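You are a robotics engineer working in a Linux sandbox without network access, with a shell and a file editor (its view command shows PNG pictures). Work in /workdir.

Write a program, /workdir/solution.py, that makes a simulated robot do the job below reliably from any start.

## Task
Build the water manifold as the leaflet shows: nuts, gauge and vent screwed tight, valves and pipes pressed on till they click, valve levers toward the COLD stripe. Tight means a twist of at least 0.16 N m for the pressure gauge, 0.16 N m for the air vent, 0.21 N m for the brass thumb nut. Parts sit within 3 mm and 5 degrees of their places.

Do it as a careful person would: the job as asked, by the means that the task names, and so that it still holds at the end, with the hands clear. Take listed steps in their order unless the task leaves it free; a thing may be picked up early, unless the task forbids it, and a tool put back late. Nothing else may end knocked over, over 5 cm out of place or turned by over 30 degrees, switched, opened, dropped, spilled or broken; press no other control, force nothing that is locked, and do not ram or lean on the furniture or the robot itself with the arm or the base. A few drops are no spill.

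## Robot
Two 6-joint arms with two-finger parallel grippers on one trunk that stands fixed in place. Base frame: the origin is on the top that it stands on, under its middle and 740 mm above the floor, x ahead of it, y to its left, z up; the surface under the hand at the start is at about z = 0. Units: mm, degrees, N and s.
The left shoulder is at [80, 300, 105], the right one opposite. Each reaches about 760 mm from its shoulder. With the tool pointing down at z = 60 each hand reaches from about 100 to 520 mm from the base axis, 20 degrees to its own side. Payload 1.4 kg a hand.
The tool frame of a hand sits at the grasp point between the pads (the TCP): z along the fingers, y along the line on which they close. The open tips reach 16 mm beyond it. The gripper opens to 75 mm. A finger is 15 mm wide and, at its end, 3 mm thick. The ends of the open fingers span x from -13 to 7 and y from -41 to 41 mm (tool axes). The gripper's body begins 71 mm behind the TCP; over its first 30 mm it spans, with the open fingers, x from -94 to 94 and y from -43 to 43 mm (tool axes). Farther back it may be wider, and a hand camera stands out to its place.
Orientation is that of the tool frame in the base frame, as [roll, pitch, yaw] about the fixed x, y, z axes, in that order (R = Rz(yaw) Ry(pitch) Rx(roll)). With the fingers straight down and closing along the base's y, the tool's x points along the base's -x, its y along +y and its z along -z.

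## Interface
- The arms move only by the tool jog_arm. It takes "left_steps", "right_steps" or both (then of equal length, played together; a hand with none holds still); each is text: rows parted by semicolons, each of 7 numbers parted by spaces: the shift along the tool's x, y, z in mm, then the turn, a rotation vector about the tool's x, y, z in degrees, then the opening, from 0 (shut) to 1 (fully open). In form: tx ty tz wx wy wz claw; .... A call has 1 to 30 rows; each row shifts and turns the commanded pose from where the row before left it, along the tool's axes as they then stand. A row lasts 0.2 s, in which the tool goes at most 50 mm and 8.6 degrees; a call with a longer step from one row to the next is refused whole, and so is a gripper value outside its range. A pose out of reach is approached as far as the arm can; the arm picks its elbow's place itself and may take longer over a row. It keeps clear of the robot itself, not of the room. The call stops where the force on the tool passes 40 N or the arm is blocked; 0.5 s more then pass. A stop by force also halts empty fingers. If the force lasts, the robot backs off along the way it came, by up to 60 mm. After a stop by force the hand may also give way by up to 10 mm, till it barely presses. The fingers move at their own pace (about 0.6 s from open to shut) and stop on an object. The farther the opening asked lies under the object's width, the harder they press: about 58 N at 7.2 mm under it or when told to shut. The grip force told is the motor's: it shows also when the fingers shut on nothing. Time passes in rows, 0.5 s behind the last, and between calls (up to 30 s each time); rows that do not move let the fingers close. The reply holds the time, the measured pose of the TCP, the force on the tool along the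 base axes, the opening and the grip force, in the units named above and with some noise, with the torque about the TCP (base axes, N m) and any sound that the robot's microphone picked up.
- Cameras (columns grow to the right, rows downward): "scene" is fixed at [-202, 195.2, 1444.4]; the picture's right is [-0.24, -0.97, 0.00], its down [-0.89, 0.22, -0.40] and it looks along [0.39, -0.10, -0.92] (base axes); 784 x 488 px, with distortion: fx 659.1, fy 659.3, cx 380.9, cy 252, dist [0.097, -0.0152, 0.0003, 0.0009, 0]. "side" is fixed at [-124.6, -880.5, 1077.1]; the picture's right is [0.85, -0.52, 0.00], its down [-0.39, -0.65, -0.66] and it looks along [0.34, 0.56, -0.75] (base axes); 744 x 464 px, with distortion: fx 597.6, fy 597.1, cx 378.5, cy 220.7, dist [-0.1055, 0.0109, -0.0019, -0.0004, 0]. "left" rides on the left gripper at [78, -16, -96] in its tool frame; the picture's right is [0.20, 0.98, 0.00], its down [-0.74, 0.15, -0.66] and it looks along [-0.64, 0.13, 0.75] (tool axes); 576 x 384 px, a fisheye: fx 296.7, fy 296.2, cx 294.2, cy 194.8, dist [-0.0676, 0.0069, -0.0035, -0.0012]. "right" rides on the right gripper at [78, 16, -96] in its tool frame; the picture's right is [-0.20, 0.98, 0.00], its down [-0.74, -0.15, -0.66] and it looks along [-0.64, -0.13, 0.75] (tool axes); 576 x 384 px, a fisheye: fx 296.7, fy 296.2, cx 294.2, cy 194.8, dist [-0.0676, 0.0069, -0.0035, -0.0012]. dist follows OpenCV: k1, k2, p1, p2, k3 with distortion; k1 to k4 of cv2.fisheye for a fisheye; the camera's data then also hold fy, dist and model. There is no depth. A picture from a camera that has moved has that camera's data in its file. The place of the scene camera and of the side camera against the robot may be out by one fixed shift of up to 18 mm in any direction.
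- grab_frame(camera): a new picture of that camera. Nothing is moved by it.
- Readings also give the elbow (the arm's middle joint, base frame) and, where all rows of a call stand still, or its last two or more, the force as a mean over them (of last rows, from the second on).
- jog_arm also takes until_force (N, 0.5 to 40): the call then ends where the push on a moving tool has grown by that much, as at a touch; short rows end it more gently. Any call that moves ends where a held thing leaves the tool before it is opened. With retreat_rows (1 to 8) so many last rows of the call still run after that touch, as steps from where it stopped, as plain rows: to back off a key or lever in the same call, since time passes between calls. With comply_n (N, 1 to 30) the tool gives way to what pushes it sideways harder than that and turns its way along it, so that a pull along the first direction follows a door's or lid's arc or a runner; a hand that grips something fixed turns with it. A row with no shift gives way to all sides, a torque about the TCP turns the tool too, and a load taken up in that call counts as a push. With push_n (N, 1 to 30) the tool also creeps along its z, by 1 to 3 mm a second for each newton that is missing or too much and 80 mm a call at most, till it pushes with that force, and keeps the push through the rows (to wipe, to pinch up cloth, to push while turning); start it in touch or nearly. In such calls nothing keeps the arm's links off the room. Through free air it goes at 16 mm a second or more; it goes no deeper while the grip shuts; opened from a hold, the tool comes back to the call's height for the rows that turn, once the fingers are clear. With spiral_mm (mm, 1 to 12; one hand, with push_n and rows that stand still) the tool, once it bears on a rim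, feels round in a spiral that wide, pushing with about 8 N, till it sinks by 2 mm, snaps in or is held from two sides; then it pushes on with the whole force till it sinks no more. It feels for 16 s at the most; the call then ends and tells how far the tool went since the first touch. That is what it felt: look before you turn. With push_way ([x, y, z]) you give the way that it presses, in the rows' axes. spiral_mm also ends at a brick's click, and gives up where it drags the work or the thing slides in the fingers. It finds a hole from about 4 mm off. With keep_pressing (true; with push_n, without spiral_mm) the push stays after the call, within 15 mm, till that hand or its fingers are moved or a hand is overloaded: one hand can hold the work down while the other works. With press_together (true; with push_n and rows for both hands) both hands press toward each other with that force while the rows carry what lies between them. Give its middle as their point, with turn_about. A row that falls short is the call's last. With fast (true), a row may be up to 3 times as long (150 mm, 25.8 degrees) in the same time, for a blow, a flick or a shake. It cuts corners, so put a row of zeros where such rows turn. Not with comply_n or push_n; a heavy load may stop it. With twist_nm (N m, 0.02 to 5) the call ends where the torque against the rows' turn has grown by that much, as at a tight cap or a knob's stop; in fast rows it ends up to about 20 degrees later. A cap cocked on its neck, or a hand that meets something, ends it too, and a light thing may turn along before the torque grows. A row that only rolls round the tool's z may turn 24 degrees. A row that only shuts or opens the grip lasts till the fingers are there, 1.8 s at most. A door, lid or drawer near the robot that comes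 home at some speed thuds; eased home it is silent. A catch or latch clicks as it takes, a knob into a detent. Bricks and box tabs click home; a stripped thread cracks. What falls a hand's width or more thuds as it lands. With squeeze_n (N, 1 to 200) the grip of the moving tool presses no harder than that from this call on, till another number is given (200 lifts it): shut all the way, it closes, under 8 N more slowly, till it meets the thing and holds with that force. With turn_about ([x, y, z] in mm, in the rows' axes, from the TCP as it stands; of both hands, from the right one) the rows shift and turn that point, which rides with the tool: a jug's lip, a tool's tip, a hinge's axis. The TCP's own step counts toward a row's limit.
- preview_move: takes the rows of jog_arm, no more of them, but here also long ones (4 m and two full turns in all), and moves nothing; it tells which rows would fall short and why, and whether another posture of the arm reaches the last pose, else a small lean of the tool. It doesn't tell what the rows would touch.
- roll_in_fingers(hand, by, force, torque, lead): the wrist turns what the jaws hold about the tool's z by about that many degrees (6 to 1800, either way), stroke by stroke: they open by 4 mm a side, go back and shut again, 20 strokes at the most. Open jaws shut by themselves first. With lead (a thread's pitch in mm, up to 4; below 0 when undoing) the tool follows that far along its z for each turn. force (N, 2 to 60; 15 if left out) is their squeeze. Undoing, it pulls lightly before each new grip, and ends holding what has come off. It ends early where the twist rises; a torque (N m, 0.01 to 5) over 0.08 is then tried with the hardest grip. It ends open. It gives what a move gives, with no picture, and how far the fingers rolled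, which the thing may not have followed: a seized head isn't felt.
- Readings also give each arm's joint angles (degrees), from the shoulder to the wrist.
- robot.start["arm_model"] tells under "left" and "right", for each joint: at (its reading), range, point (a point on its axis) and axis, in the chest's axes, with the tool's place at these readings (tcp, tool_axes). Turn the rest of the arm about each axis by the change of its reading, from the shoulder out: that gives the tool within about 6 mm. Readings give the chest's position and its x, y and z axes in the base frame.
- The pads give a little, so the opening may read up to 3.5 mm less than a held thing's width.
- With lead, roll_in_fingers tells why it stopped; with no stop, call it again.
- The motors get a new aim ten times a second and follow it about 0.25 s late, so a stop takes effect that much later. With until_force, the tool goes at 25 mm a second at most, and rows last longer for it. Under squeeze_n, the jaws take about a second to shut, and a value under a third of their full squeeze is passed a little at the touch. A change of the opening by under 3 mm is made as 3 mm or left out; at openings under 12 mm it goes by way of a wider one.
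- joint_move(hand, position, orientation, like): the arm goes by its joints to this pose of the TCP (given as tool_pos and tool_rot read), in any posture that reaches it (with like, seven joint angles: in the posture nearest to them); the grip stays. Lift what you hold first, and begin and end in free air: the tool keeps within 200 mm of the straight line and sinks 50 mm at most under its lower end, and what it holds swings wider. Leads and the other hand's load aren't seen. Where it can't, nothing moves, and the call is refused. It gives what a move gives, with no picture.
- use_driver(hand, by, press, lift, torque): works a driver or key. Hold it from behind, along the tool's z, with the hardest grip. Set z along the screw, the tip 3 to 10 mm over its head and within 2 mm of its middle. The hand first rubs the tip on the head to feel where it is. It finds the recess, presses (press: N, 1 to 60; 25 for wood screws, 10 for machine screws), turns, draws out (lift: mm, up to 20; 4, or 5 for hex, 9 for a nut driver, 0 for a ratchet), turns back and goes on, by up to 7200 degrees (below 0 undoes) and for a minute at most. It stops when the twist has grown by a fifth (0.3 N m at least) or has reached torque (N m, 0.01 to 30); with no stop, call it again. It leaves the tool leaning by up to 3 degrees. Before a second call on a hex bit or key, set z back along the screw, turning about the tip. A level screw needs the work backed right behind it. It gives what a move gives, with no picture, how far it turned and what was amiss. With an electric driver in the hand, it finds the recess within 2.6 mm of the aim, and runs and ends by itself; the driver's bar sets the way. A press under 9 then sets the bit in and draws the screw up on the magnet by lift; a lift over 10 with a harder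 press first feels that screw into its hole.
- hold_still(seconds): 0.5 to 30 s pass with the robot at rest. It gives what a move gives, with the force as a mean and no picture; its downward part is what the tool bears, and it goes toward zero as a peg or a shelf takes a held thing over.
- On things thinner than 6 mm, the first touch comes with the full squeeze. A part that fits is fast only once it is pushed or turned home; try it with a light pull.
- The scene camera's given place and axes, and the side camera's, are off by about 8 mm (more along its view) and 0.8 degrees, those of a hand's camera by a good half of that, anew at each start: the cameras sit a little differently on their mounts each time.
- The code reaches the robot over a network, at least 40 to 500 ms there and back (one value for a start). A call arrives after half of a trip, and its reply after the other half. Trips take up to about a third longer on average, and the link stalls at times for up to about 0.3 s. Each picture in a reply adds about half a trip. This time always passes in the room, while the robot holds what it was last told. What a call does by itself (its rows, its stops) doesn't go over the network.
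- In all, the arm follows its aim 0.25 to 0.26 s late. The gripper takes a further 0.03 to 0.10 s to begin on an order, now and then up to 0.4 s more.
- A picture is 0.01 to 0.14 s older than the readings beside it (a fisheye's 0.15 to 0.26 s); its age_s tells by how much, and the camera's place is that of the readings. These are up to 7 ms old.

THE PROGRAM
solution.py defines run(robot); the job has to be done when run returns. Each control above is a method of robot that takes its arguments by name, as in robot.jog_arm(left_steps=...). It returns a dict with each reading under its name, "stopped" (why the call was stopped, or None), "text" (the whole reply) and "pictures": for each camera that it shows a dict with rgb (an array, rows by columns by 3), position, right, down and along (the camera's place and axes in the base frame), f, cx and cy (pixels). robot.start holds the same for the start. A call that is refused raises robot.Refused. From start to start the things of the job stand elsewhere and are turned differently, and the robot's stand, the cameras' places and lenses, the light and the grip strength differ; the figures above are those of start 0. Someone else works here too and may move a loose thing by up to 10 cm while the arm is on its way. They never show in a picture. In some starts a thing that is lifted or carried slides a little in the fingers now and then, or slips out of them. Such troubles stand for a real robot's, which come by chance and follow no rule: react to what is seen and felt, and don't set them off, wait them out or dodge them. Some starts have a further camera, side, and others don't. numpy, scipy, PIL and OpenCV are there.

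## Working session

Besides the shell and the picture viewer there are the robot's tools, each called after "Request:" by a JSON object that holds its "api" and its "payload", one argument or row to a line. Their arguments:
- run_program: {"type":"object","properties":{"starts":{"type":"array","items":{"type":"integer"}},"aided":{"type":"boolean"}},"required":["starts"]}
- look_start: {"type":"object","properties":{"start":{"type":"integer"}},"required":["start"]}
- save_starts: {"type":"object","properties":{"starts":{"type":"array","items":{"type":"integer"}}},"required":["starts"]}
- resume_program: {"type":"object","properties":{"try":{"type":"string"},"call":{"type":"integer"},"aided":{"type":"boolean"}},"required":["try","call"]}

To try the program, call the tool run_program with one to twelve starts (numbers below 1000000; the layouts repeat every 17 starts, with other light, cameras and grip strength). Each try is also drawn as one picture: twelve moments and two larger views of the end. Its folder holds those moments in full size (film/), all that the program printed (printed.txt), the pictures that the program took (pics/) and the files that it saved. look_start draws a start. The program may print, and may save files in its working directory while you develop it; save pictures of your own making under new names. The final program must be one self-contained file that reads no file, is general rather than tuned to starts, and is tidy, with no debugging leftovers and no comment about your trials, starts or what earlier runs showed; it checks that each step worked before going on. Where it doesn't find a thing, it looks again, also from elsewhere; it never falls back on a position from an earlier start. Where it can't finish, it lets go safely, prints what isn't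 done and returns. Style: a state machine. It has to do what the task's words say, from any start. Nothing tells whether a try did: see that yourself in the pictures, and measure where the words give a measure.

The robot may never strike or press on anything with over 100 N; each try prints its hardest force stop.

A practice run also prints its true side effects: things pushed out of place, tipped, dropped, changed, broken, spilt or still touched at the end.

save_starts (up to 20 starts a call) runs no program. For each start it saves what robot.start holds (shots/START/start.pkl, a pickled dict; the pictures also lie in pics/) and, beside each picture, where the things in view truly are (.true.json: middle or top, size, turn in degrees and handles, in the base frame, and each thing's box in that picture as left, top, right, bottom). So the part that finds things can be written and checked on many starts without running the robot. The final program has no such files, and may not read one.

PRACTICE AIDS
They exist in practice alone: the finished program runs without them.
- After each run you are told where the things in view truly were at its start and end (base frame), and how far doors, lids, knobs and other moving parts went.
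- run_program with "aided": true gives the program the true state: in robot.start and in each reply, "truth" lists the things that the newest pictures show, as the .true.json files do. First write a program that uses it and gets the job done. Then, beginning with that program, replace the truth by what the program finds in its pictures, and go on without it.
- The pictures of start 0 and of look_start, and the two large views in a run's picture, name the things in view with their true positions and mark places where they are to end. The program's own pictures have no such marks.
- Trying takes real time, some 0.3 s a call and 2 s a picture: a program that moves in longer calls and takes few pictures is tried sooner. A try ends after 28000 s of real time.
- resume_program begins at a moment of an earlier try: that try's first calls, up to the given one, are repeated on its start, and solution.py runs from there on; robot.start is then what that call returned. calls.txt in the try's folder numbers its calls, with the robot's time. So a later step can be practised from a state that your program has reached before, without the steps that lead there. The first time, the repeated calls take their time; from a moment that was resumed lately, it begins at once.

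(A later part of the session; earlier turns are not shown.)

```bash
cd /workdir && cat src/04_parts.py src/09_planning.py
```

```text
# ------------------------------------------------------------------------------------- parts

ALONG_X, ALONG_Y = turn("y", 90), turn("x", -90)
SADDLE_X, BAR_Y, SADDLE_FLOOR, STUD_TOP = 128.0, 37.5, 16.0, 67.0
STUB_XS, NIPPLE_X = (-84.0, -28.0, 28.0), 84.0
FINGER_SECTIONS = ((16, 5.0, 5.8, -4.0, 0.0, 2.8), (12.5, 8.5, 5.6, -9.6, 0.2, 3.8),
                   (-8.4, 10.3, 5.4, -27.7, 0.8, 7.5), (-21.2, 6.0, 5.6, -39.7, 1.8, 12.3),
                   (-48, 6.1, 5.5, -63.9, 3.5, 23.8), (-62, 8.0, 7.5, -70.0, 3.5, 45.0))


def finger_corners(opening, s):
    """The four corners of each section of one finger, in the tool's frame."""
    return np.array([[(front, s * (opening / 2 + inner), z), (edge, s * (opening / 2 + outer), z),
                      (back, s * (opening / 2 + inner + 2), z), (back, s * (opening / 2 + inner), z)]
                     for z, front, edge, back, inner, outer in FINGER_SECTIONS])


@functools.cache
def gripper_solids(opening):
    solids = [box((-94, 2), (-48, 48), (-100, -60), BLACK, traced=False)]
    for s in (-1, 1):
        solids += [Solid(np.vstack(pair), BLACK, traced=k < 4)
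                   for k, pair in enumerate(itertools.pairwise(finger_corners(opening, s)))]
    return solids


ARM_SOLIDS = [[box(*spans, BLACK, traced=False)] for spans in (
    ((-45, 65), (-45, 45), (-100, 45)), ((-45, 45), (-48, 48), (-45, 305)), ((-100, 40), (-45, 45), (-40, 285)),
    ((-45, 45), (-50, 50), (-40, 110)), ((-100, 5), (-50, 50), (-190, -50)), ((0, 100), (-40, 40), (-125, -85)))]
STAND = [drum(125, (0, 40), BLACK, shift(-5), 12, traced=False),
         *(box((5, 105), (s * 195, s * 405), (0, 8), BLACK, traced=False) for s in (-1, 1)),
         *(drum(110, (0, 150), BLACK, shift(60, s * 300), 12, traced=False) for s in (-1, 1))]


def arm_bodies(side, q):
    """Rough boxes round the links of an arm, to know what it hides in a picture."""
    frames = link_frames(side, q)
    return list(zip([*ARM_SOLIDS, gripper_solids(75)], frames[:4] + 3 * frames[6:]))


def either_way(*tilts):
    return sorted({s * tilt for s in (-1, 1) for tilt in tilts})


def grips(point, spins, tilts, width, depth=6.0, cost=0.0, frame=np.eye(4)):
    """Grips round a point of a part, from above its z axis or tilted about the closing line.

    The point lies between the pads by the given depth beyond the TCP; with no depth, the lowest
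    corner of the fingertips is level with it.
    """
    spin, tilt = grid(spins, tilts).T
    poses = shift(*point) @ frame @ turn("z", spin) @ turn("y", 180 - tilt) @ shift(1.0, 0.0, -(depth or 12))
    if depth is None:
        poses[:, 2, 3] += point[2] - apply(poses, finger_corners(width, 1).reshape(-1, 3))[..., 2].min(1)
    return [(T, width, cost) for T in poses]


class Kind:
    """A sort of part: its shape, the ways it can lie and be gripped, and the turns that don't matter.

    A rest is its pose when it lies at the table's origin, and a lean one in which it is propped up.
    Marks are the places of its colours by which it is first noticed. A stop is a pose in which it
    may be let go on the table, with the rest that it then comes to. A two-faced part looks the same
    when it is turned over, but need not fit that way, so it is kept the way up in which it came.
    """

    def __init__(self, name, solids, rests, marks, holds=(), spins=1, two_faced=False, yaw_step=15, leans=(),
                 stops=None, weight=0.9):
        self.name, self.solids, self.marks, self.weight = name, solids, marks, weight
        self.rests, self.plain_rests = [*rests, *leans], len(rests)
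        self.stops = stops or [(rest, rest) for rest in rests[:2]]
        self.round, self.yaw_step = spins > 2, yaw_step
        corners = np.vstack([solid.points for solid in solids])
        self.middle = (corners.min(0) + corners.max(0)) / 2
        self.top, self.radius = corners[:, 2].max(), norm(corners - self.middle).max()
        self.symmetries = turn("z", np.arange(spins) * 360 / spins)
        self.over = turned_about(self.middle * UP, (0, 180, 0))
        self.likenesses = np.concatenate([self.symmetries] + [self.symmetries @ self.over] * two_faced)
        self.grips, self.widths, self.grip_costs = (np.array([hold[k] for hold in holds]) for k in range(3))
        self.skin = Skin(solids, np.clip(self.radius / 11, 2.2, 5.0))
        self.hull = thinned(np.vstack([corners, self.skin.points]), 9.0)

    def resting(self, T):
        """The plain rest on the table that is nearest to a pose, and whether it is close to it."""
        spun = T @ turn("z", heading(T[2, :2]) + 180) if self.round and abs(T[2, 2]) < 0.97 else T
        poses, rests = spun @ self.likenesses, np.array(self.rests[:self.plain_rests])
        leans = angle_between(poses[:, None, 2, :3], rests[:, 2, :3])
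        i, j = np.unravel_index(leans.argmin(), leans.shape)
        middle = apply(T, self.middle)
        level = turned_about(middle, swing(poses[i, :3, :3] @ rests[j, 2, :3], UP)) @ T
        drop = middle[2] - apply(rests[j], self.middle)[2]
        return shift(z=-drop) @ level, leans[i, j] < 7 and abs(drop) < 3.5


def end_to_end(length, cost):
    """Grips on both ends of a round part that lies on its side."""
    return grips((0, 0, length / 2), (90, 270), (0,), length, 10, cost, turn("y", -90))


def lying(height, middle, roll=0.0):
    """The rest of a part whose z axis lies level, along the table's x."""
    return shift(z=height) @ turn("x", roll) @ ALONG_X @ shift(z=-middle)


def on_table(solids, T):
    """The pose raised or lowered until the solids just touch the table."""
    return shift(z=-min(apply(T, solid.points)[:, 2].min() for solid in solids)) @ T


def plate_kind():
    """The plate's x runs toward the inlets and its y toward the HOT stripe."""
    solids = [box((-169.5, 169.5), (-77.8, 77.8), (5, 6), GREY),
              box((-95, 95), (59.1, 75), (6, 6.3), RED),
              box((-95, 95), (-75, -59.1), (6, 6.3), BLUE)]
    for x in (-SADDLE_X, SADDLE_X):
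        def prism(section):
            return Solid([(x + dx, y, z) for dx in (-10.9, 10.9) for y, z in section], BLACK)

        block = (23.6, SADDLE_FLOOR), (23.6, 36), (19.6, 40)
        post = (51.4, SADDLE_FLOOR), (51.4, 36), (55.5, 40), (61.8, 40), (61.8, SADDLE_FLOOR)
        solids += [box((x - 10.9, x + 10.9), (-61.8, 61.8), (6, SADDLE_FLOOR), BLACK),
                   prism([(s * y, z) for s in (-1, 1) for y, z in block]),
                   drum(8, (40, STUD_TOP), GREY, shift(x))]
        for s in (-1, 1):
            solids.append(prism([(s * y, z) for y, z in post]))
            solids += [box((x + k * 12, x + k * 15.8), (s * 56.3, s * 61.8), (30, 49.7), BLACK)
                       for k in (-1, 1)]
    marks = [(colour, (x, y, 6)) for colour, y in ((RED, 67), (BLUE, -67)) for x in (-50, -25, 0, 25, 50)]
    return Kind("plate", solids, [np.eye(4)], marks, yaw_step=4)


def bar_kind(colour):
    axis = shift(z=15.2) @ ALONG_X
    solids = [box((-145.3, 145.3), (-12.4, 12.4), (2.6, 27.3), WOOD, traced=False),
              box((-145.3, 145.3), (-12.4, 12.4), (27.3, 27.8), GREY),
              drum(24.3, (-153.9, -145.3), BRASS, axis, 6), drum(24.3, (145.3, 151.2), BRASS, axis, 6),
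              drum(18.2, (151.2, 172.3), COPPER, axis), drum(11.6, (34.6, 43), BRASS, shift(NIPPLE_X))]
    solids += [box((s * 104.1, s * 115.8), (-14.9, 14.9), (0, 30.3), colour) for s in (-1, 1)]
    solids += [drum(22.6, (27.8, 34.6), BRASS, shift(x), 6, 30) for x in (*STUB_XS, NIPPLE_X)]
    for x in STUB_XS:
        solids += [drum(15.7, (34.6, 52.6), COPPER, shift(x)), drum((15.7, 13), (52.6, 54), COPPER, shift(x)),
                   drum(8.4, (54, 54.2), BLACK, shift(x))]
    holds = [hold for x, cost in ((4, 0), (-22, 3), (30, 3), (-50, 10), (56, 10))
             for hold in grips((x, 0, 14), (0, 180), range(-30, 31, 10), 25, cost=cost)]
    holds += [hold for s in (-1, 1) for hold in grips((0, 3 * s, 15.2), (0, 180), (-20, 0, 20), 25, 12, 6,
                                                     turn("x", -90 * s))]
    rests = [on_table(solids, turn("x", roll)) for roll in (0, -90, 90)]
    stops = [(on_table(solids, turn("x", roll)), rests[0]) for roll in (0, -32, 32)]
    return Kind(f"{NAMES[colour]} bar", solids, rests, [(colour, (x, 0, 25)) for x in (-110, 110)],
                holds, yaw_step=3, stops=stops, weight=5.3)


def clamp_kind():
    solids = [box((-10.95, 10.95), (-60.8, 60.8), (0, 11.7), BLACK)]
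    places = ((0, 0), (-14, 4), (14, 4), (-30, 16), (30, 16))
    holds = [hold for y, cost in places for hold in grips((0, y, 2.5), (90,), range(-40, 41, 10), 22, None, cost)]
    holds += [hold for y, cost in places
              for hold in grips((-1, y, 5.85), (90, 270), (-30, -15, 0, 15, 30), 12, 16, cost, turn("y", -90))]
    rests = [np.eye(4), shift(z=11) @ ALONG_X @ shift(z=-6)]
    leans = [on_table(solids, turn("x", lean)) for lean in (-30, -14, 14, 30)]
    stops = [(rests[0], rests[0]), (on_table(solids, turn("y", 47)), shift(-4))]
    return Kind("clamp", solids, rests, [(BLACK, (0, 0, 6))], holds, 2, True, 6, leans, stops)


def nut_kind():
    solids = [drum(27.2, (0.1, 13.9), BRASS), drum(7.5, (-0.1, 14.1), BLACK, traced=False)]
    holds = grips((0, 0, 3.5), (0,), either_way(0, 5, 10, 20, 30, 40), 28, None)
    holds += grips((0, 0, 7), (0,), either_way(55, 60), 28, 10, 4) + end_to_end(14, 6)
    return Kind("nut", solids, [np.eye(4), lying(14, 7)], [(BRASS, (0, 0, 7))], holds, 24, True,
                stops=[(np.eye(4), np.eye(4))])


def gauge_kind():
    solids = [drum(21.5, (0, 14.6), BRASS), drum(39.2, (14.6, 34.6), BLACK, traced=0.3),
              drum(36.3, (34.6, 34.8), GREY)]
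    holds = grips((0, 0, 26), (0,), range(-60, 61, 5), 40, 8)
    holds += grips((0, 0, 24), (0,), either_way(75, 90), 40, 8, 2)
    holds += grips((0, 0, 21), (0,), either_way(120, 130, 140, 150), 40, 9, 2)
    holds += end_to_end(35, 6)
    rests = [np.eye(4), lying(20, 24), shift(z=35) @ turn("y", 180)]
    return Kind("gauge", solids, rests, [(GREY, (0, 0, 35)), (BRASS, (0, 0, 7)), (BLACK, (0, 0, 24))], holds, 24,
                leans=[on_table(solids, turn("y", 58))])


def vent_kind():
    solids = [drum(20.8, (0, 15.2), BRASS), drum(29.4, (15.2, 43.6), BRASS),
              drum((29.4, 26.8), (43.6, 44.8), BRASS), drum(10.2, (44.8, 54.4), RED)]
    holds = grips((0, 0, 36), (0,), range(-60, 61, 5), 30, 7)
    holds += grips((0, 0, 30), (0,), either_way(75, 90, 105, 120, 135), 30)
    holds += [hold for z in (21, 30, 39) for hold in grips((0, 0, z), (0,), either_way(75, 90, 105), 30, 11, 8)]
    holds += end_to_end(54, 6)
    leans = [shift(z=19) @ turn("y", lean) @ shift(z=-28) for lean in (70, 105)]
    return Kind("vent", solids, [np.eye(4), lying(15, 28)], [(BRASS, (0, 0, 26))], holds, 24, leans=leans)


def valve_kind(colour):
    """A valve's lever lies toward its -y, where the camera is to see it. It comes lying with its x up."""
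    solids = [drum(24.4, (0.7, 55.3), BRASS), drum(25.2, (2.4, 7.2), colour), drum(25.2, (48.8, 53.6), colour),
              drum(15, (0.6, 55.4), WOOD, traced=False), drum(9.7, (-19, -12), BRASS, shift(z=28) @ ALONG_Y, 12),
              Solid([(s * x, y, 28 + k * z) for s in (-1, 1) for k in (-1, 1) for y in (-24.2, -18.9)
                     for x, z in ((6, 13), (3.3, 15.7))], colour)]
    holds = [hold for spin, cost in ((90, 0), (70, 1), (110, 1))
             for hold in grips((0, 0, 44), (spin,), range(-30, 31, 10), 25, 4, cost)]
    holds += grips((0, -6.2, 36), (0, 180), range(-30, 31, 10), 37.5, cost=2)
    for roll in (-15, 15):
        for z, tilts in ((36, (*range(30, 61, 5), 75, 90)), (20, (105, 120, 135, 150))):
            holds += grips((0, 0, z), (0, 180), either_way(*tilts), 38.5, 8.5, 2, turn("z", roll) @ shift(y=-6.6))
        for tilts, depth, cost in (((0, 15, 28, 36, 44), 12, 4), ((42, 47, 51), 17, 12), ((45, 48, 50), 20, 24)):
            holds += grips((0, 0, 28), (90, 270), either_way(*tilts), 56, depth, cost,
                           turn("z", roll) @ turn("y", 6 * roll))
    over = turned_about((0, 0, 28), (0, 180, 0))
    rests = [np.eye(4), lying(12.5, 28, 15) @ over]
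    return Kind(f"{NAMES[colour]} valve", solids, rests, [(BRASS, (0, 0, 28))], holds, 1, True,
                stops=[(rest, rest) for rest in (*rests, over)])


@functools.cache
def rack_kind(holes):
    """The rack with pipes in these holes."""
    pipes = [drum(15.7, (38, 87), colour, shift(x, y)) for colour, x, y in holes]
    return Kind("rack", RACK_WOOD + pipes, [np.eye(4)], [(colour, (x, y, 65)) for colour, x, y in holes[:3]],
                yaw_step=5)


def pipe_kind(colour):
    holds = [hold for z in (48, 62) for hold in grips((0, 0, z), (0,), range(-60, 61, 10), 16, 4)]
    holds += grips((0, 0, 48), (0,), either_way(50, 60, 75, 90), 16, 9, 2)
    return Kind(f"{NAMES[colour]} pipe", [drum(15.7, (0.1, 79.9), colour)], [np.eye(4), lying(8, 40)],
                [(colour, (0, 0, 40))], holds, 24, True, 10, weight=0.1)


NAMES = {RED: "red", BLUE: "blue"}
RACK_HOLES = tuple((colour, x, y) for colour, y in ((RED, 24), (BLUE, -24)) for x in (-55, 0, 55))
RACK_WOOD = [box((-82, 155), (-48, 76), (0, 8), WOOD, traced=False),
             box((-81, 81), (-45, 45), (8, 38), WOOD, traced=False),
             *(drum(12, (8, 22), WOOD, shift(125, y), 8, traced=False) for y in (-16, 44))]
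PLATE, CLAMP, NUT, GAUGE, VENT = plate_kind(), clamp_kind(), nut_kind(), gauge_kind(), vent_kind()
BARS, VALVES, PIPES = ({colour: make(colour) for colour in NAMES} for make in (bar_kind, valve_kind, pipe_kind))
SMALL_KINDS = [CLAMP, NUT, GAUGE, VENT, *VALVES.values()]


# -------------------------------------------------------------------- choosing grips and stops

NEVER = 1e6
WIDE_GAP, NARROW_GAP = 20, 10
GRIP_SLACK, STOP_COST = 2.0, 16.0
SKEWS = np.array([0 * UP, *(yaw * UP + roll for yaw in (-24, -12, 0, 12, 24) for roll in (0 * UP, *ring(13, 0, 6)))])
FINGERTIP = np.array([0.5, 0.0, 16.0])


def tilt_of(tools):
    return angle_between(tools[..., :3, 2], -UP)


def top_of(kind, poses):
    return apply(poses, kind.hull)[..., 2].max(-1)


def opening_for(width, room):
    return min(round(width + room), FULL_OPENING)


def lifted(tools, by):
    """Tool poses moved up the way that keeps a part between the fingers."""
    closing = tools[..., :3, 1]
    way = unit(UP - closing * closing[..., 2:]) * np.asarray(by)[..., None]
    return shift(*np.moveaxis(way, -1, 0)) @ tools


def leaned(arm, tools):
    """Tool poses leaned outward a little, where the arm would not reach them otherwise."""
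    poses = tools.reshape(-1, 4, 4).copy()
    across = np.cross(UP, unit((poses[:, :3, 3] - shoulder(arm.side)) * [1, 1, 0]))
    short = np.arange(len(poses))
    for _ in range(4):
        short = short[arm.reach(poses[short]) < 3]
        if len(short):
            poses[short, :3, :3] = (Rotation.from_rotvec(-3.5 * across[short], degrees=True).as_matrix()
                                    @ poses[short, :3, :3])
    return poses.reshape(tools.shape)


def hovering(arm, tools, tops):
    """Poses above tool poses in which the fingertips are clear of parts of these heights."""
    return leaned(arm, lifted(tools, np.clip(tops + 8 - apply(tools, [FINGERTIP])[..., 0, 2], 18, 45)))


def pose_costs(terrain, tools, widths, tops, straight):
    """How awkward it is to open and shut the fingers round parts at many tool poses.

    From there the tool has to rise by the length straight without leaning, and on over the part's top.
    """
    shape, tools, arm = tools.shape[:-2], tools.reshape(-1, 4, 4), terrain.arm
    costs = np.full(len(tools), NEVER)
    index = np.flatnonzero((tools[:, 2, 2] < -0.4) & (np.abs(tools[:, 2, 1]) < 0.86))
    index = index[arm.reach(tools[index]) > 2.5]
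    tools, widths, tops = tools[index], *(np.broadcast_to(each, shape).ravel()[index] for each in (widths, tops))
    q = arm.solve(tools)
    room = np.minimum(arm.room(q), arm.reach(lifted(tools, straight)))
    reached = (room > 2.5) & (arm.reach(hovering(arm, tools, tops)) > 2.5)
    for width in np.unique(widths):
        k = np.flatnonzero(reached & (widths == width))
        k = k[terrain.admits(q[k], opening_for(width, NARROW_GAP), TIGHT)]
        costs[index[k]] = (8 * ~terrain.admits(q[k], opening_for(width, WIDE_GAP), TIGHT)
                           + 4 * ~terrain.admits(q[k], opening_for(width, WIDE_GAP), NEAR)
                           + 8 * np.exp(-room[k] / 6) + 5 * np.exp((14 - q[k, 2]) / 20)
                           + 0.25 * np.maximum(q[k, 2] - 125, 0)
                           + tilt_of(tools[k]) / 12 + np.interp(np.abs(tools[k, 2, 1]), (0, 0.3, 0.4), (0, 3.6, 40)))
    return costs.reshape(shape)


def widest_opening(terrain, tool, width, rooms=(WIDE_GAP, 15, NARROW_GAP, 7)):
    """As wide an opening round a part as its surroundings allow."""
    q = terrain.arm.solve(tool[None])
    return opening_for(width, next((room for room in rooms if terrain.admits(q, opening_for(width, room), TIGHT)[0]),
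                                   rooms[-1]))


def longest_arc(terrain, seat, hold, width, top, straight):
    """The longest clockwise sweep of a hold round the axis of a seat: its first angle and its span."""
    angles = np.arange(0, -720, -5.0)
    tools = seat @ turn("z", angles) @ hold
    free = pose_costs(terrain, tools, width, top, straight) < NEVER
    free[1:] &= np.abs(np.diff(terrain.arm.solve(tools)[:, 5])) < 30
    spans = [5.0 * (np.argmin(np.r_[free[first:], False]) - 1) for first in range(72)]
    return angles[np.argmax(spans)], max(spans)


def exposure(bench, places):
    """How far places lie out toward the table's edges, off which a part that slips might roll."""
    x, y, used = places[..., 0], places[..., 1], CHART[bench.chart.stood_on][:, 1]
    return np.max([170 - x, used.min() + 60 - y, y - used.max() + 60], 0).clip(0)


def stop_places(bench, part):
    """How much bare table there is round each place, and some roomy places near the plate and a part."""
    free = (bench.heights([part])[::CHART_STEP, ::CHART_STEP] < 1) & bench.chart.bare()
    room = cv2.distanceTransform(np.pad(free, 1).astype(np.uint8), cv2.DIST_L2, 5)[1:-1, 1:-1] * CHART_STEP * CELL
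    merit = np.minimum(room, 100) - 0.12 * norm(CHART - bench.plate[:3, 3]) - 0.04 * norm(CHART - part.centre)
    merit, reach = merit - 0.1 * exposure(bench, CHART), shoulder_range(CHART)
    merit[(room < 40) | (reach < 170) | (reach > 480) | (CHART[..., 0] < 90)] = -np.inf
    places = []
    while len(places) < 26 and merit.max() > -np.inf:
        places.append(CHART[np.unravel_index(merit.argmax(), merit.shape)])
        merit[norm(CHART - places[-1]) < 60] = -np.inf
    return room, places


class Route:
    """The cheapest chain of grips, and of stops on the table between them, from a part to its seat.

    A bold route pays no heed to small parts that lie in the fingers' way, and may brush other things.
    """

    def __init__(self, bench, hands, part, step, bold=False):
        self.bench, self.hands, self.part, self.kind, self.step = bench, hands, part, part.kind, step
        self.bold = bold
        self.terrains = {hand: self.terrain(hand) for hand in hands}
        self.seat = bench.plate @ step.seat
        self.finish = {hand: self.seat_costs(hand, self.kind.grips, self.kind.widths).min(0)
                       + self.kind.grip_costs / 2 for hand in hands}
        self.onward, self.stops = dict(self.finish), None

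    def terrain(self, hand):
        ignored = [part for part in self.bench.loose if part is self.part or self.bold and part.kind in SMALL_KINDS]
        return Terrain((self.bench.heights(ignored) - 4 * self.bold).clip(0), hand.arm, 0.0)

    def costs(self, hand, poses, holds, widths, straight=8.0):
        """For each pose of the part, each of its symmetries and each hold: how awkward that hold is there."""
        found = [np.zeros((0, len(self.kind.symmetries), len(holds)))]
        batch = max(1, 12000 // (len(self.kind.symmetries) * len(holds)))
        for some in (poses[first:first + batch] for first in range(0, len(poses), batch)):
            tools = some[:, None, None] @ self.kind.symmetries[:, None] @ holds
            found.append(pose_costs(self.terrains[hand], tools, widths, top_of(self.kind, some)[:, None, None],
                                    straight))
            for failed, tool in self.bench.mishaps:
                if failed is hand:
                    found[-1] += 14 * (np.abs((tools - tool)[..., :3, :]) < (0.25, 0.25, 0.25, 15)).all((-1, -2))
        return np.concatenate(found)

    def grip_costs(self, hand, poses, straight=8.0):
        return self.costs(hand, poses, self.kind.grips, self.kind.widths, straight) + self.kind.grip_costs / 2

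    def seat_costs(self, hand, holds, widths, above=np.eye(4)):
        costs = self.costs(hand, (above @ self.seat)[None], holds, widths, self.step.joint.entry + 6)[0]
        tilts = tilt_of(self.seat @ self.kind.symmetries[:, None] @ holds)
        if self.step.joint.way == "screw":
            return np.max([np.roll(costs, k, 0) for k in range(3)], 0) + 0.9 * tilts
        if self.step.joint.way == "press":
            return costs + (0.25 if self.kind.round else 2.0) * np.maximum(tilts - 15, 0)
        return costs

    def add_stops(self):
        """Works out what it costs to go on from each stop, and from each grip by way of up to three stops."""
        room, places = stop_places(self.bench, self.part)
        stops = [np.zeros((0, 2, 4, 4))]
        for stop in self.kind.stops:
            yaws = np.arange(0, 1 if self.kind.round and abs(stop[0][2, 2]) > 0.99 else 360, 30)
            stops += [(shift(*place) @ turn("z", yaws))[:, None] @ np.array(stop) for place in places]
        rest, level = self.kind.resting(self.part.pose)
        if level:
            stops += [[[turned_about(self.part.centre, yaw * UP) @ rest] * 2 for yaw in range(0, 360, 30)]]
        stops = np.concatenate(stops)
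        under = tuple(index // CHART_STEP for index in cells(apply(stops[:, 0], self.kind.hull)[..., :2]))
        room = room[under].min(1)
        self.stops = stops[room > 12]
        cramped = 14.0 * (room[room > 12] < 22) + 0.1 * exposure(self.bench, self.stops[:, 0, :3, 3])
        toppled = np.abs(self.stops[:, 0] - self.stops[:, 1]).max((1, 2)) > 0.01
        puts = {hand: self.grip_costs(hand, self.stops[:, 0]).min(1) for hand in self.hands}
        takes = {hand: puts[hand].copy() for hand in self.hands}
        for hand in self.hands:
            takes[hand][toppled] = self.grip_costs(hand, self.stops[toppled, 1]).min(1) + 10
        for _ in range(3):
            self.stop_values = STOP_COST + cramped + np.min(
                [(takes[hand] + self.onward[hand]).min(1) for hand in self.hands], 0)
            self.onward = {hand: np.minimum(self.finish[hand],
                                            (puts[hand] + self.stop_values[:, None]).min(0, initial=NEVER))
                           for hand in self.hands}

    def pick(self, busy):
        """The hand, the skew, the symmetry and the grip to take the part with, or None."""
        for skews in (SKEWS[:1], SKEWS[:len(SKEWS) if self.kind in SMALL_KINDS else 1]):
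            poses = np.array([self.part.askew(skew) for skew in skews])
            here = np.array([self.grip_costs(hand, poses, draw_of(self.part)) + 2 * (hand is not busy)
                             + norm(skews * [2, 2, 1])[:, None, None] for hand in self.hands])
            if here.min() < NEVER and self.stops is None and self.totals(here).min() > 2 * STOP_COST:
                self.add_stops()
            totals = self.totals(here)
            if totals.min() < NEVER:
                k, skew, symmetry, grip = np.unravel_index(totals.argmin(), totals.shape)
                return self.hands[k], skews[skew], self.kind.symmetries[symmetry], grip
        return None

    def totals(self, here):
        return here + np.array([self.onward[hand] for hand in self.hands])[:, None, None]

    def put(self, hand, grasp, width, seat_allowed=True):
        """Where to take the held part: a stop, or None for its seat, and the symmetry to do that in.

        With no place for it, the symmetry is None too. A part that sits deeper in the fingers than was
        meant is let go a little above the table.
        """
        hold, options = (inv(grasp) @ shift(z=-GRIP_SLACK))[None], [(NEVER, None, None)]
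        for above in shift(z=np.array([0, 2, 4, 7, 10])):
            if seat_allowed:
                costs = self.seat_costs(hand, hold, width, above)[:, 0]
                options.append((costs.min(), None, self.kind.symmetries[costs.argmin()]))
            if self.stops is None and options[-1][0] > 1.6 * STOP_COST:
                self.add_stops()
            if self.stops is not None and len(self.stops):
                costs = (self.costs(hand, above @ self.stops[:, 0], hold, width)[..., 0]
                         + np.minimum(self.stop_values, NEVER / 2)[:, None])
                k, symmetry = np.unravel_index(costs.argmin(), costs.shape)
                options.append((costs.min(), (above @ self.stops[k, 0], self.stops[k, 1]),
                                self.kind.symmetries[symmetry]))
            best = min(options, key=lambda option: option[0])
            if best[0] < NEVER / 4:
                break
        return best[1:]


def draw_of(part):
    """How far a part has to be drawn straight up before it is free."""
    return 38.0 if part.hole else 8.0
```

```bash
cd /workdir && cat src/10_skills.py
```

```text
# ------------------------------------------------------------------- moving, looking, gripping

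SLIDES = np.array([twist([x, 0, z, 0, angle, 0])
                   for x, z, angle in grid(range(-9, 10, 3), range(-6, 16, 3), range(-24, 25, 6))])


@dataclass
class Hold:
    """A part between the fingers of a hand, with its pose in the tool's frame and how well it shows.

    Until it has been seen there, it may also sit in one of the poses maybe.
    """
    hand: Hand
    part: Part
    grasp: np.ndarray
    width: float
    score: float = 1.0
    span: float = 0.0
    maybe: tuple = ()

    @property
    def pose(self):
        return self.hand.tool @ self.grasp

    @property
    def empty(self):
        return self.hand.width < 0.5 * self.width

    def tool_for(self, pose):
        return pose @ inv(self.grasp)


class Crew:
    """Both hands at the bench. Only one is busy at a time, while the other waits high up."""

    def __init__(self, robot):
        self.robot, self.bench = robot, Bench()
        self.hands = [Hand(robot, name) for name in SIDE]
        self.busy, self.hold, self.floor = self.hands[0], None, 130.0
        self.chance, self.plate_confirmed = np.random.default_rng(0), False

    def other(self, hand):
        return self.hands[hand is self.hands[0]]

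    def terrain(self, hand, without=()):
        return Terrain(self.bench.heights(without), hand.arm, self.floor)

    def load(self, hand):
        return apply(self.hold.grasp, self.hold.part.kind.hull) if self.hold and self.hold.hand is hand else None

    def go(self, hand, q, opening=None):
        """Takes an arm to a posture by a free way, where its fingers are to have the given opening.

        An arm that has been waiting is anchored first, since any stop changes the commanded poses of both.
        """
        if q is not PARKED:
            self.park(self.other(hand))
            if hand is not self.busy:
                hand.anchor()
            self.busy = hand
        terrain, load = self.terrain(hand), self.load(hand)
        if opening is not None and (terrain.admits(hand.q[None], opening, NEAR)[0] or opening < hand.opening):
            hand.opening = opening
        width = round(hand.width) if load is not None else hand.opening
        path = find_path(terrain, hand.q, q, width, load)
        if path is None:
            raise Setback(f"the {hand.name} arm has no free way")
        hand.follow(path, lambda postures: terrain.admits(postures, width, ROOMY, load), 80 if load is None else 42)
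        if opening is not None and hand.opening != opening:
            hand.set_opening(opening)

    def park(self, hand):
        if np.abs(hand.q - PARKED).max() > 8:
            self.go(hand, PARKED)

    def go_above(self, hand, tool, opening=None):
        """Goes to just short of a pose that is to be reached with a run-up. Empty fingers open fully if they can."""
        q = hand.joints_for(tool, -1.0) - DOWNWARD * FRICTION_LEAD * RUN_UP[0]
        q = np.clip(q, LIMITS[:, 0] + 1.5, LIMITS[:, 1] - 1.5)
        if opening is not None and self.terrain(hand).admits(q[None], FULL_OPENING, NEAR)[0]:
            opening = FULL_OPENING
        self.go(hand, q, opening)

    def go_and_face(self, hands, target, distances, steepness, bearing=None):
        """Points the camera of the first of these hands that can at a target, and returns that hand."""
        heights = self.bench.heights()
        for distance, hand in itertools.product(distances, hands):
            q, steep = viewpoints(hand.arm, target, distance)
            load, terrain = self.load(hand), Terrain(heights, hand.arm, self.floor)
            ok = terrain.admits(q, FULL_OPENING, WIDE, load) & (hand.arm.room(q) > 4) & (steep < 62)
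            if ok.any():
                q, eyes = q[ok], (hand.arm.frames(q[ok])[-1] @ hand.mount)[:, :3, 3]
                sight = target + unit(eyes - target)[:, None] * np.arange(40, 160, 10)[:, None]
                cost = (8 * np.abs(steep[ok] - steepness) + 0.1 * travel_cost(q, hand.q)
                        + 400 * (heights[cells(sight[..., :2])] > sight[..., 2]).any(1)
                        + 120 * ~terrain.admits(q, FULL_OPENING, ROOMY, load))
                if bearing is not None:
                    cost += 4 * np.abs(wrap(heading(target - eyes) - heading(target - shoulder(hand.side)) - bearing))
                for posture in q[np.argsort(cost)][:12:4]:
                    if find_path(terrain, hand.q, posture, FULL_OPENING, load) is not None:
                        self.go(hand, posture, FULL_OPENING if load is None else None)
                        return hand
        return None

    def go_exploring(self):
        """Takes a camera to where it sees most of what is of interest. Returns its hand, if there is any such."""
        chart, heights, best = self.bench.chart, self.bench.heights(), (1.2, None, None)
        interest = cv2.blur(chart.interest * (heights[::CHART_STEP, ::CHART_STEP] < 170), (4, 4))[::4, ::4]
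        points, weights = CHART[::4, ::4][interest > 0.04], interest[interest > 0.04] ** 1.5
        for hand in self.hands if len(points) else ():
            q = np.vstack([self.chance.uniform([-110, -40, 30, 0, 30, -115], [110, 50, 140, 86, 150, 115], (2500, 6)),
                           viewpoints(hand.arm, points[weights.argmax()], 300)[0][::3]])
            q = q[Terrain(heights, hand.arm, self.floor).admits(q, FULL_OPENING, ROOMY)][-900:]
            if len(q):
                gains = hand.coverage(q, points) @ weights
                gains /= 1 + travel_cost(q, hand.q) / 3000 + 0.5 * (hand is not self.busy)
                best = max(best, (gains.max(), hand, q[gains.argmax()]), key=lambda option: option[0])
        _, hand, q = best
        if hand is not None:
            chart.interest *= 1 - 0.5 * np.vstack([hand.coverage(q[None], row) for row in CHART])
            self.go(hand, q, FULL_OPENING)
        return hand

    def overview(self, picture):
        """The view of the fixed camera, in which the robot is left out."""
        view = View(picture, given_pose(picture), wood_tone([picture["rgb"]]))
        view.cover = [(STAND, np.eye(4))] + [body for hand in self.hands for body in arm_bodies(hand.side, hand.q)]
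        return view

    def view_of(self, hand, picture, q, slack):
        view = hand.view_of(picture, q, slack)
        view.cover += [(STAND, np.eye(4)), *arm_bodies(-hand.side, PARKED)]
        return view

    def look(self, hand):
        """A new view from a hand's camera, in which a part that the hand holds has been found anew."""
        view = self.view_of(hand, hand.picture(), hand.q, hand.slack)
        if self.load(hand) is not None:
            self.feel(view)
            view.cover.append((self.hold.part.kind.solids, self.hold.pose))
        return view

    def feel(self, view):
        """Measures how the held part sits between the fingers, where it may have slid."""
        hold, kind, tool = self.hold, self.hold.part.kind, self.hold.hand.tool
        if hold.empty:
            raise Setback(f"the {kind.name} has slipped out")
        others = self.bench.bodies()

        def fitted(pose):
            lever = np.eye(6)
            lever[:3, 3:] = np.radians(np.cross(np.eye(3), apply(inv(pose), tool[:3, 3])).T)
            prior = lever.T @ belief(pose, (2.0, 0.6, 2.0), (1.5, 2.0, 1.5 if kind.radius > 50 else 3.0), tool) @ lever
            return fit(view, kind.solids, pose, prior, others, (12, 7, 4, 2, 2))

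        found = max((fitted(tool @ grasp) for grasp in (hold.grasp, *hold.maybe)), key=lambda each: each.score)
        if found.score < min(hold.score - 0.08, 0.55):
            poses = tool @ SLIDES @ hold.grasp
            votes = Evidence(view).weigh(kind, poses)[0][:, 0]
            slid = max((fitted(pose) for pose in poses[np.argsort(-votes)[:9:3]]), key=lambda each: each.score)
            found = slid if slid.score > found.score + 0.08 else found
        hold.grasp, hold.score, hold.maybe = inv(tool) @ found.pose, found.score, ()

    def take(self, hand, part, skew, grip, terrain):
        """From just above a part, goes down, shuts the fingers on it and lifts it."""
        kind, width = part.kind, part.kind.widths[grip]
        planned = part.askew(skew) @ kind.grips[grip]
        tool, above = shift(z=-part.sunk) @ planned, hovering(hand.arm, planned, top_of(kind, part.pose))
        hand.opening = widest_opening(terrain, planned, width)
        hand.settle(above, 2.0)
        blocked = hand.glide(tool) or hand.tool[2, 3] - tool[2, 3] > 5
        off = untwist(inv(hand.tool) @ tool) * [1, 0, 1, 0, 1, 0]
        if not blocked:
            hand.set_opening(0)
        if blocked or not -5 < hand.width - width < 4 + 3 * skew.any():
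            part.quality = 0.0
            self.withdraw(hand, widest_opening(terrain, planned, max(width, hand.width * (not blocked))), above)
            raise Setback(f"the fingers did not get hold of the {kind.name}")
        self.bench.loose.remove(part)
        self.hold = Hold(hand, part, twist(off) @ inv(kind.grips[grip]), hand.width)
        self.hold.maybe = (twist(off) @ inv(planned) @ part.pose,) if skew.any() else ()
        hand.carry(kind.weight, apply(self.hold.grasp, kind.middle))
        clear = lifted(tool, draw_of(part)) if part.hole else above
        part.hole, part.handled = None, True
        if hand.glide(clear, 12, rest=True):
            raise Setback(f"the {kind.name} does not come up")

    def withdraw(self, hand, opening, above):
        """Opens the fingers gently and lifts them clear."""
        hand.relax()
        hand.set_opening(opening)
        hand.carry(0.0, np.zeros(3))
        hand.glide(above, 10, rest=True)

    def release(self, without=()):
        """Lets go of the held part where it is."""
        hand, kind, width, pose = self.hold.hand, self.hold.part.kind, self.hold.width, self.hold.pose
        self.hold = None
        opening = widest_opening(self.terrain(hand, without), lifted(hand.tool, GRIP_SLACK), width)
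        self.withdraw(hand, opening, hovering(hand.arm, hand.tool, top_of(kind, pose)))

    def let_go(self):
        """Lowers a part that is still held onto whatever is under it, and opens the fingers."""
        if self.hold is not None:
            hand, part = self.hold.hand, self.hold.part
            points = apply(self.hold.pose, part.kind.hull)
            fall = (points[:, 2] - self.bench.heights()[cells(points[:, :2])]).min()
            with contextlib.suppress(Setback):
                hand.glide(shift(z=-max(fall, 0)) @ hand.tool, 10)
            part.move(self.hold.pose, 0.0)
            self.bench.loose.append(part)
            self.release([part])

    def set_down(self, pose, rest):
        """Takes the held part to a pose on the table, after a look that the place is free, and lets go."""
        hold, hand, part = self.hold, self.hold.hand, self.hold.part
        self.go_above(hand, leaned(hand.arm, lifted(hold.tool_for(pose), 12)))
        self.bench.absorb(self.look(hand), 260)
        if grown(self.bench.heights(), 8)[cells(apply(pose, part.kind.hull)[:, :2])].max() > 1:
            raise Setback(f"the place for the {part.kind.name} is not free")
        hand.settle(lifted(hold.tool_for(pose), 7), 4.5)
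        hand.glide(lifted(hold.tool_for(pose), -1.5), 4)
        stays = np.allclose(pose, rest)
        part.move(shift(*(hold.pose - pose)[:2, 3]) @ rest, SURE if stays else 0.0)
        self.bench.loose.append(part)
        self.release([part])
```

```bash
cd /workdir && cat src/12_machine.py
```

```text
# ------------------------------------------------------------------------- the state machine

MOST_SETBACKS, MOST_ROBOT_SECONDS, MOST_REAL_SECONDS = 16, 4300.0, 25000.0
KNOWN_FLOOR, MOST_SKEW, MOST_MISSES = 48.0, 2.4, 3


class State(enum.Enum):
    RISE = "take the hands up"
    CHART = "chart the table with the fixed camera"
    SURVEY = "find the plate"
    CALIBRATE = "look at the plate from all round, to learn where the arms and cameras truly are"
    CHOOSE = "choose the next step of the leaflet and a part for it"
    SEARCH = "look where missing parts may lie"
    INSPECT = "look closely at the chosen part"
    PICK = "take the chosen part"
    CARRY = "take the held part toward its seat, or to a stop on the table for another grip"
    ENTER = "bring the held part onto its seat"
    CHECK = "see that the part is on its seat"
    FASTEN = "screw or press a placed part home"
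    ALIGN = "turn a valve's lever to where it belongs"
    RELOCATE = "find the plate again"
    RECOVER = "take stock after a setback"
    FINISH = "put down what is held, take the hands away and tell what is not done"
    END = "nothing more to do"


class Job:
    """Each state is run by the method of its name, which returns the next state."""

    def __init__(self, robot):
        self.robot, self.crew, self.began = robot, Fitter(robot), time.monotonic()
        self.bench = self.crew.bench
        self.troubles = (Setback, robot.Refused, ValueError, IndexError, cv2.error)
        self.step = self.part = self.route = self.groping = self.attempt = self.calibration = None
        self.overviews, self.shots, self.inspected = [], [], set()
        self.shown_plate, self.charted, self.skew = None, False, 0.0
        self.setbacks = self.searches = self.plans = self.picks = self.misses = 0

    def run(self):
        state = State.RISE
        while state is not State.END:
            try:
                state = getattr(self, state.name.lower())()
            except self.troubles as trouble:
                print(f"Setback in state {state.name}: {trouble}")
                self.setbacks += 1
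                state = State.RELOCATE if isinstance(trouble, Astray) else State.RECOVER
            if state is not State.END and self.exhausted():
                state = State.FINISH

    def exhausted(self):
        return (self.setbacks > MOST_SETBACKS or time.monotonic() - self.began > MOST_REAL_SECONDS
                or self.crew.busy.reply["time_s"] > MOST_ROBOT_SECONDS)

    def nearest_hands(self, place):
        return sorted(self.crew.hands,
                      key=lambda hand: norm(place - shoulder(hand.side)) - 60 * (hand is self.crew.busy))

    def rise(self):
        crew = self.crew
        self.overviews = [crew.overview(self.robot.start["pictures"]["scene"])]
        for hand in crew.hands:
            hand.follow([hand.q, raised(hand.q, 35), PARKED], lambda postures: True)
        return State.CHART

    def chart(self):
        crew, self.charted = self.crew, True
        self.overviews.append(crew.overview(self.robot.grab_frame(camera="scene")["pictures"]["scene"]))
        for view in self.overviews:
            self.bench.chart.note(view, [], 5.0)
        self.bench.plate = self.shown_plate = spot_plate(self.overviews)
        return State.CHOOSE

    def survey(self):
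        hand = self.crew.go_exploring()
        if hand is None:
            return self.search_anew()
        view = self.crew.look(hand)
        self.bench.chart.note(view, [])
        self.bench.plate = spot_plate([view])
        return State.CHOOSE

    def calibrate(self):
        crew, bench, centre = self.crew, self.bench, self.bench.plate[:3, 3]
        hand, *later = [hand for hand in self.nearest_hands(centre) if not hand.calibrated]
        shots, good = [], 0
        for bearing in np.arange(-90, 151, 60) + 25 * self.setbacks:
            if crew.go_and_face([hand], centre, (260, 340, 450), 25, bearing):
                shots.append((hand, hand.picture(), hand.q, hand.slack))
        hand.find_mount([shot[1] for shot in shots])
        if later:
            bench.plate = spot_plate(crew.view_of(*shot) for shot in shots[::2])
            if bench.plate is None:
                raise Setback("the plate is not where it seemed to be")
            self.calibration = Calibration(crew.hands, bench.plate)
        for shot in shots:
            view = crew.view_of(*shot)
            found = fit_plate(view, PLATE.solids, self.calibration.plate)
            good += found.score > 0.66 and self.calibration.update(hand, *shot[2:], view, found)
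        if good < 2 and self.setbacks < 2:
            raise Setback(f"the {hand.name} camera does not make out the plate")
        bench.plate, hand.calibrated = self.calibration.plate, True
        self.shots += shots
        if not later:
            self.chart_anew()
        return State.CHOOSE

    def chart_anew(self):
        """Goes through all pictures so far again, now that it is known from where they were taken."""
        bench = self.bench
        bench.chart = Chart()
        for view in self.overviews:
            if self.shown_plate is not None and gap(self.shown_plate, bench.plate)[0] < 60:
                view.pose = shift(*(bench.plate - self.shown_plate)[:3, 3]) @ view.pose
            bench.chart.note(view, bench.built(), 5.0)
        for shot in self.shots:
            bench.absorb(self.crew.view_of(*shot), 520)
        self.overviews, self.shots, self.setbacks = [], [], 0

    def choose(self):
        bench, todo = self.bench, [step for step in self.bench.steps if not step.done]
        if not self.charted:
            return State.CHART
        if bench.plate is None:
            return State.SURVEY
        if not all(hand.calibrated for hand in self.crew.hands):
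            return State.CALIBRATE
        if not todo:
            return State.FINISH
        step = min(todo, key=lambda step: (step.panel, not step.placed, step.failures // 3,
                                           step.kind is VENT, -norm((bench.plate @ step.seat)[:2, 3])))
        self.step, self.picks = step, self.picks * (step is self.step)
        if step.placed:
            return State.CHECK if step.fast else State.FASTEN
        self.part = min(bench.parts(step.kind), default=None, key=lambda part: (
            part.failures // 2, not bench.on_plate(part), shoulder_range(part.centre) - 200 * part.quality))
        if self.crew.floor > KNOWN_FLOOR and any(bench.lacking(other.kind, SURE) > 0 for other in todo):
            return State.SEARCH
        self.crew.floor = KNOWN_FLOOR
        return State.SEARCH if bench.lacking(step.kind) > 0 else self.fetch()

    def fetch(self):
        part = self.part
        return State.PICK if part.quality >= SURE and part.kind.radius < 100 and not part.failures else State.INSPECT

    def search(self):
        bench, hand = self.bench, self.crew.go_exploring()
        if hand is not None:
            bench.absorb(self.crew.look(hand), 560)
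            return State.CHOOSE
        self.crew.floor = KNOWN_FLOOR
        if self.part is not None and (self.part.quality > 0 or not self.part.failures):
            return self.fetch()
        self.part = next((part for part in bench.loose if part not in self.inspected and part.failures < 2
                          and (part.quality < SURE or bench.lacking(part.kind) < 0)), None)
        return self.search_anew() if self.part is None else State.INSPECT

    def search_anew(self):
        self.searches += 1
        self.bench.chart.interest = 1.0 * in_workspace(CHART)
        return State.CHOOSE if self.searches < 4 else State.FINISH

    def inspect(self):
        crew, bench, part = self.crew, self.bench, self.part
        size = 60 * (part.kind.radius > 100 or part.hole is not None)
        hand = crew.go_and_face(self.nearest_hands(part.centre), part.centre, size + np.array([200, 250, 320, 400]),
                                15 + 12 * (part.failures % 2), 110 * part.failures if part.failures else None)
        if hand is not None and part in bench.absorb(crew.look(hand), 470):
            self.inspected.add(part)
            return State.PICK if part.kind is self.step.kind else State.CHOOSE
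        if part not in bench.loose:
            return State.CHOOSE
        if part.failures % 3 == 2 and not part.hole:
            bench.lose(part)
        raise Setback(f"the {part.kind.name} is not made out")

    def pick(self):
        crew, bench, part, kind = self.crew, self.bench, self.part, self.part.kind
        bench.find_top(part)
        self.route = Route(bench, crew.hands, part, self.step, bold=part.failures > 2)
        choice = self.route.pick(crew.busy)
        if choice is None:
            if part in self.inspected:
                raise Setback(f"there is no way to grip the {kind.name}")
            return State.INSPECT
        hand, skew, symmetry, grip = choice
        aligned, planned = part.pose @ symmetry, part.askew(skew) @ symmetry @ kind.grips[grip]
        self.attempt = hand, planned
        crew.go_above(hand, hovering(hand.arm, planned, top_of(kind, part.pose)),
                      widest_opening(self.route.terrains[hand], planned, kind.widths[grip]))
        seen = part in bench.absorb(crew.look(hand), 240)
        if part not in bench.loose:
            return State.CHOOSE
        if not seen and part not in self.inspected:
            return State.INSPECT
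        part.turn_toward(aligned, kind.symmetries)
        tool = part.askew(skew) @ kind.grips[grip]
        terrain = self.route.terrain(hand)
        cramped = pose_costs(terrain, lifted(tool, np.arange(3.0)), kind.widths[grip] - np.array([0, 2, 3]), 0.0,
                             draw_of(part) - 3).min() >= NEVER
        if cramped or max(gap(tool, planned)) > (16 if self.plans % 5 < 2 else 30):
            self.inspected.add(part)
            self.plans += 1
            if self.plans % 5 == 0:
                raise Setback(f"no planned grip fits the {kind.name}")
            return State.PICK
        self.picks, self.plans = self.picks + 1, 0
        if self.picks % 8 == 0:
            raise Setback(f"the {kind.name} gets no nearer to its seat")
        self.inspected.discard(part)
        crew.take(hand, part, skew, grip, terrain)
        self.groping, self.attempt, self.misses = None, None, MOST_MISSES * skew.any()
        return State.CARRY

    def carry(self):
        crew, hold, step = self.crew, self.crew.hold, self.step
        crew.look(hold.hand)
        unclear = hold.score < 0.3 and self.picks < 3
        stop, symmetry = self.route.put(hold.hand, hold.grasp, hold.width, self.misses < MOST_MISSES and not unclear)
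        if symmetry is None:
            crew.let_go()
            raise Setback(f"there is no place to put the {step.kind.name}")
        hold.grasp = hold.grasp @ inv(symmetry)
        if stop is None:
            return State.ENTER
        self.attempt = hold.hand, hold.tool_for(stop[0])
        crew.set_down(*stop)
        self.attempt = None
        return State.PICK if hold.part.quality >= SURE and not unclear else State.INSPECT

    def enter(self):
        crew, hold, step, joint = self.crew, self.crew.hold, self.step, self.step.joint
        self.misses += 1
        if joint.way == "screw":
            crew.face_thread(step)
        before, tool = hold.grasp, hold.tool_for(self.bench.plate @ step.seat)
        self.attempt = hold.hand, tool
        crew.go_above(hold.hand, leaned(hold.hand.arm, shift(z=joint.entry + 6) @ tool))
        view = crew.look(hold.hand)
        seat, (slid, swung) = crew.sight_seat(view, step), gap(before, hold.grasp)
        if slid > 4 or swung > 6:
            self.groping = self.attempt = None
            return State.CARRY
        if self.groping is None or slid > 1.5:
            self.groping = Groping(joint.play, seat[:3, 3] - view.eye)
        for _ in range(4):
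            felt = crew.peck(joint, seat, self.groping)
            if felt is not None:
                if {"lay": crew.lay, "press": crew.press, "screw": crew.screw_on}[joint.way](step, felt):
                    step.placed, self.attempt = True, None
                    crew.release([step])
                    return State.CHECK
                crew.back_off(joint, hold.tool_for(felt))
        self.attempt = None
        raise Setback(f"the {step.kind.name} does not go onto its seat")

    def check(self):
        bench, step = self.bench, self.step
        sighting, off = self.crew.see_placed(step)
        if sighting.refuted and sighting.fit.score < 0.45:
            step.placed, step.fast, step.turned, step.fastenings, self.part = False, False, 0.0, 0, None
            bench.drop(step.kind, sighting.centre)
            raise Setback(f"the {step.kind.name} is not on its seat")
        if not step.fast:
            return State.FASTEN
        if step.kind in VALVES.values() and abs(off[5]) > MOST_SKEW and step.fastenings < 3:
            self.skew = off[5]
            return State.ALIGN
        return self.tick_off()

    def fasten(self):
        step = self.step
        step.fastenings += 1
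        if step.fastenings > 3:
            return self.tick_off()
        (self.crew.screw_down if step.joint.way == "screw" else self.crew.thumb)(step)
        return State.CHECK

    def align(self):
        self.step.fastenings += 1
        self.crew.align(self.step, self.skew)
        return State.CHECK

    def tick_off(self):
        bench, step = self.bench, self.step
        step.done, self.crew.plate_confirmed, self.part, bench.mishaps = True, False, None, []
        self.setbacks = self.searches = self.picks = 0
        for hand in self.crew.hands:
            hand.arm.wariness = 0.0
        if all(other.placed for other in bench.steps if other.kind is step.kind):
            for surplus in bench.parts(step.kind):
                bench.lose(surplus)
        return State.CHOOSE

    def relocate(self):
        crew, bench, centre = self.crew, self.bench, self.bench.plate[:3, 3]
        hands = [crew.hold.hand] if crew.hold else self.nearest_hands(centre)
        hand = crew.go_and_face(hands, centre, (360, 430, 500), 25, 70 * (self.setbacks - 1))
        if hand is None:
            raise Setback("no camera gets a view of the plate")
        view = crew.look(hand)
        found = max((fit_plate(view, bench.assembly(), T) for T in (bench.plate, spot_plate([view])) if T is not None),
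                    key=lambda each: each.score)
        if found.score < 0.42:
            raise Astray("the plate is not made out")
        bench.plate, crew.plate_confirmed = levelled(found.pose), True
        return State.RECOVER

    def recover(self):
        crew, bench, hold = self.crew, self.bench, self.crew.hold
        for failed in (self.step, self.part):
            if failed is not None:
                failed.failures += 1
        bench.mishaps += [self.attempt] * (self.attempt is not None)
        self.attempt = None
        if hold is not None:
            hold.hand.play([hold.hand.aim], rest=True)
            if not hold.empty:
                self.route = Route(bench, crew.hands, hold.part, self.step)
                return State.CARRY
            bench.drop(hold.part.kind, hold.pose[:3, 3])
            crew.hold = None
            hold.hand.carry(0.0, np.zeros(3))
        if crew.busy.opening == 0:
            crew.busy.relax()
            crew.busy.set_opening(opening_for(crew.busy.width, 15))
        return State.CHOOSE

    def finish(self):
        crew = self.crew
        for action in (self.put_away, crew.let_go, *(functools.partial(crew.park, hand) for hand in crew.hands)):
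            try:
                action()
            except self.troubles as trouble:
                print(f"Setback while clearing up: {trouble}")
        undone = [step for step in self.bench.steps if not step.fast]
        for step in undone:
            print(f"Not done: the {step.kind.name} of panel {step.panel} is not {'fast' if step.placed else 'fitted'}.")
        if not undone:
            print("The manifold is built.")
        return State.END

    def put_away(self):
        hold = self.crew.hold
        if hold is not None and not hold.empty:
            stop, symmetry = self.route.put(hold.hand, hold.grasp, hold.width, seat_allowed=False)
            if stop is not None:
                hold.grasp = hold.grasp @ inv(symmetry)
                self.crew.set_down(*stop)


def run(robot):
    Job(robot).run()
```

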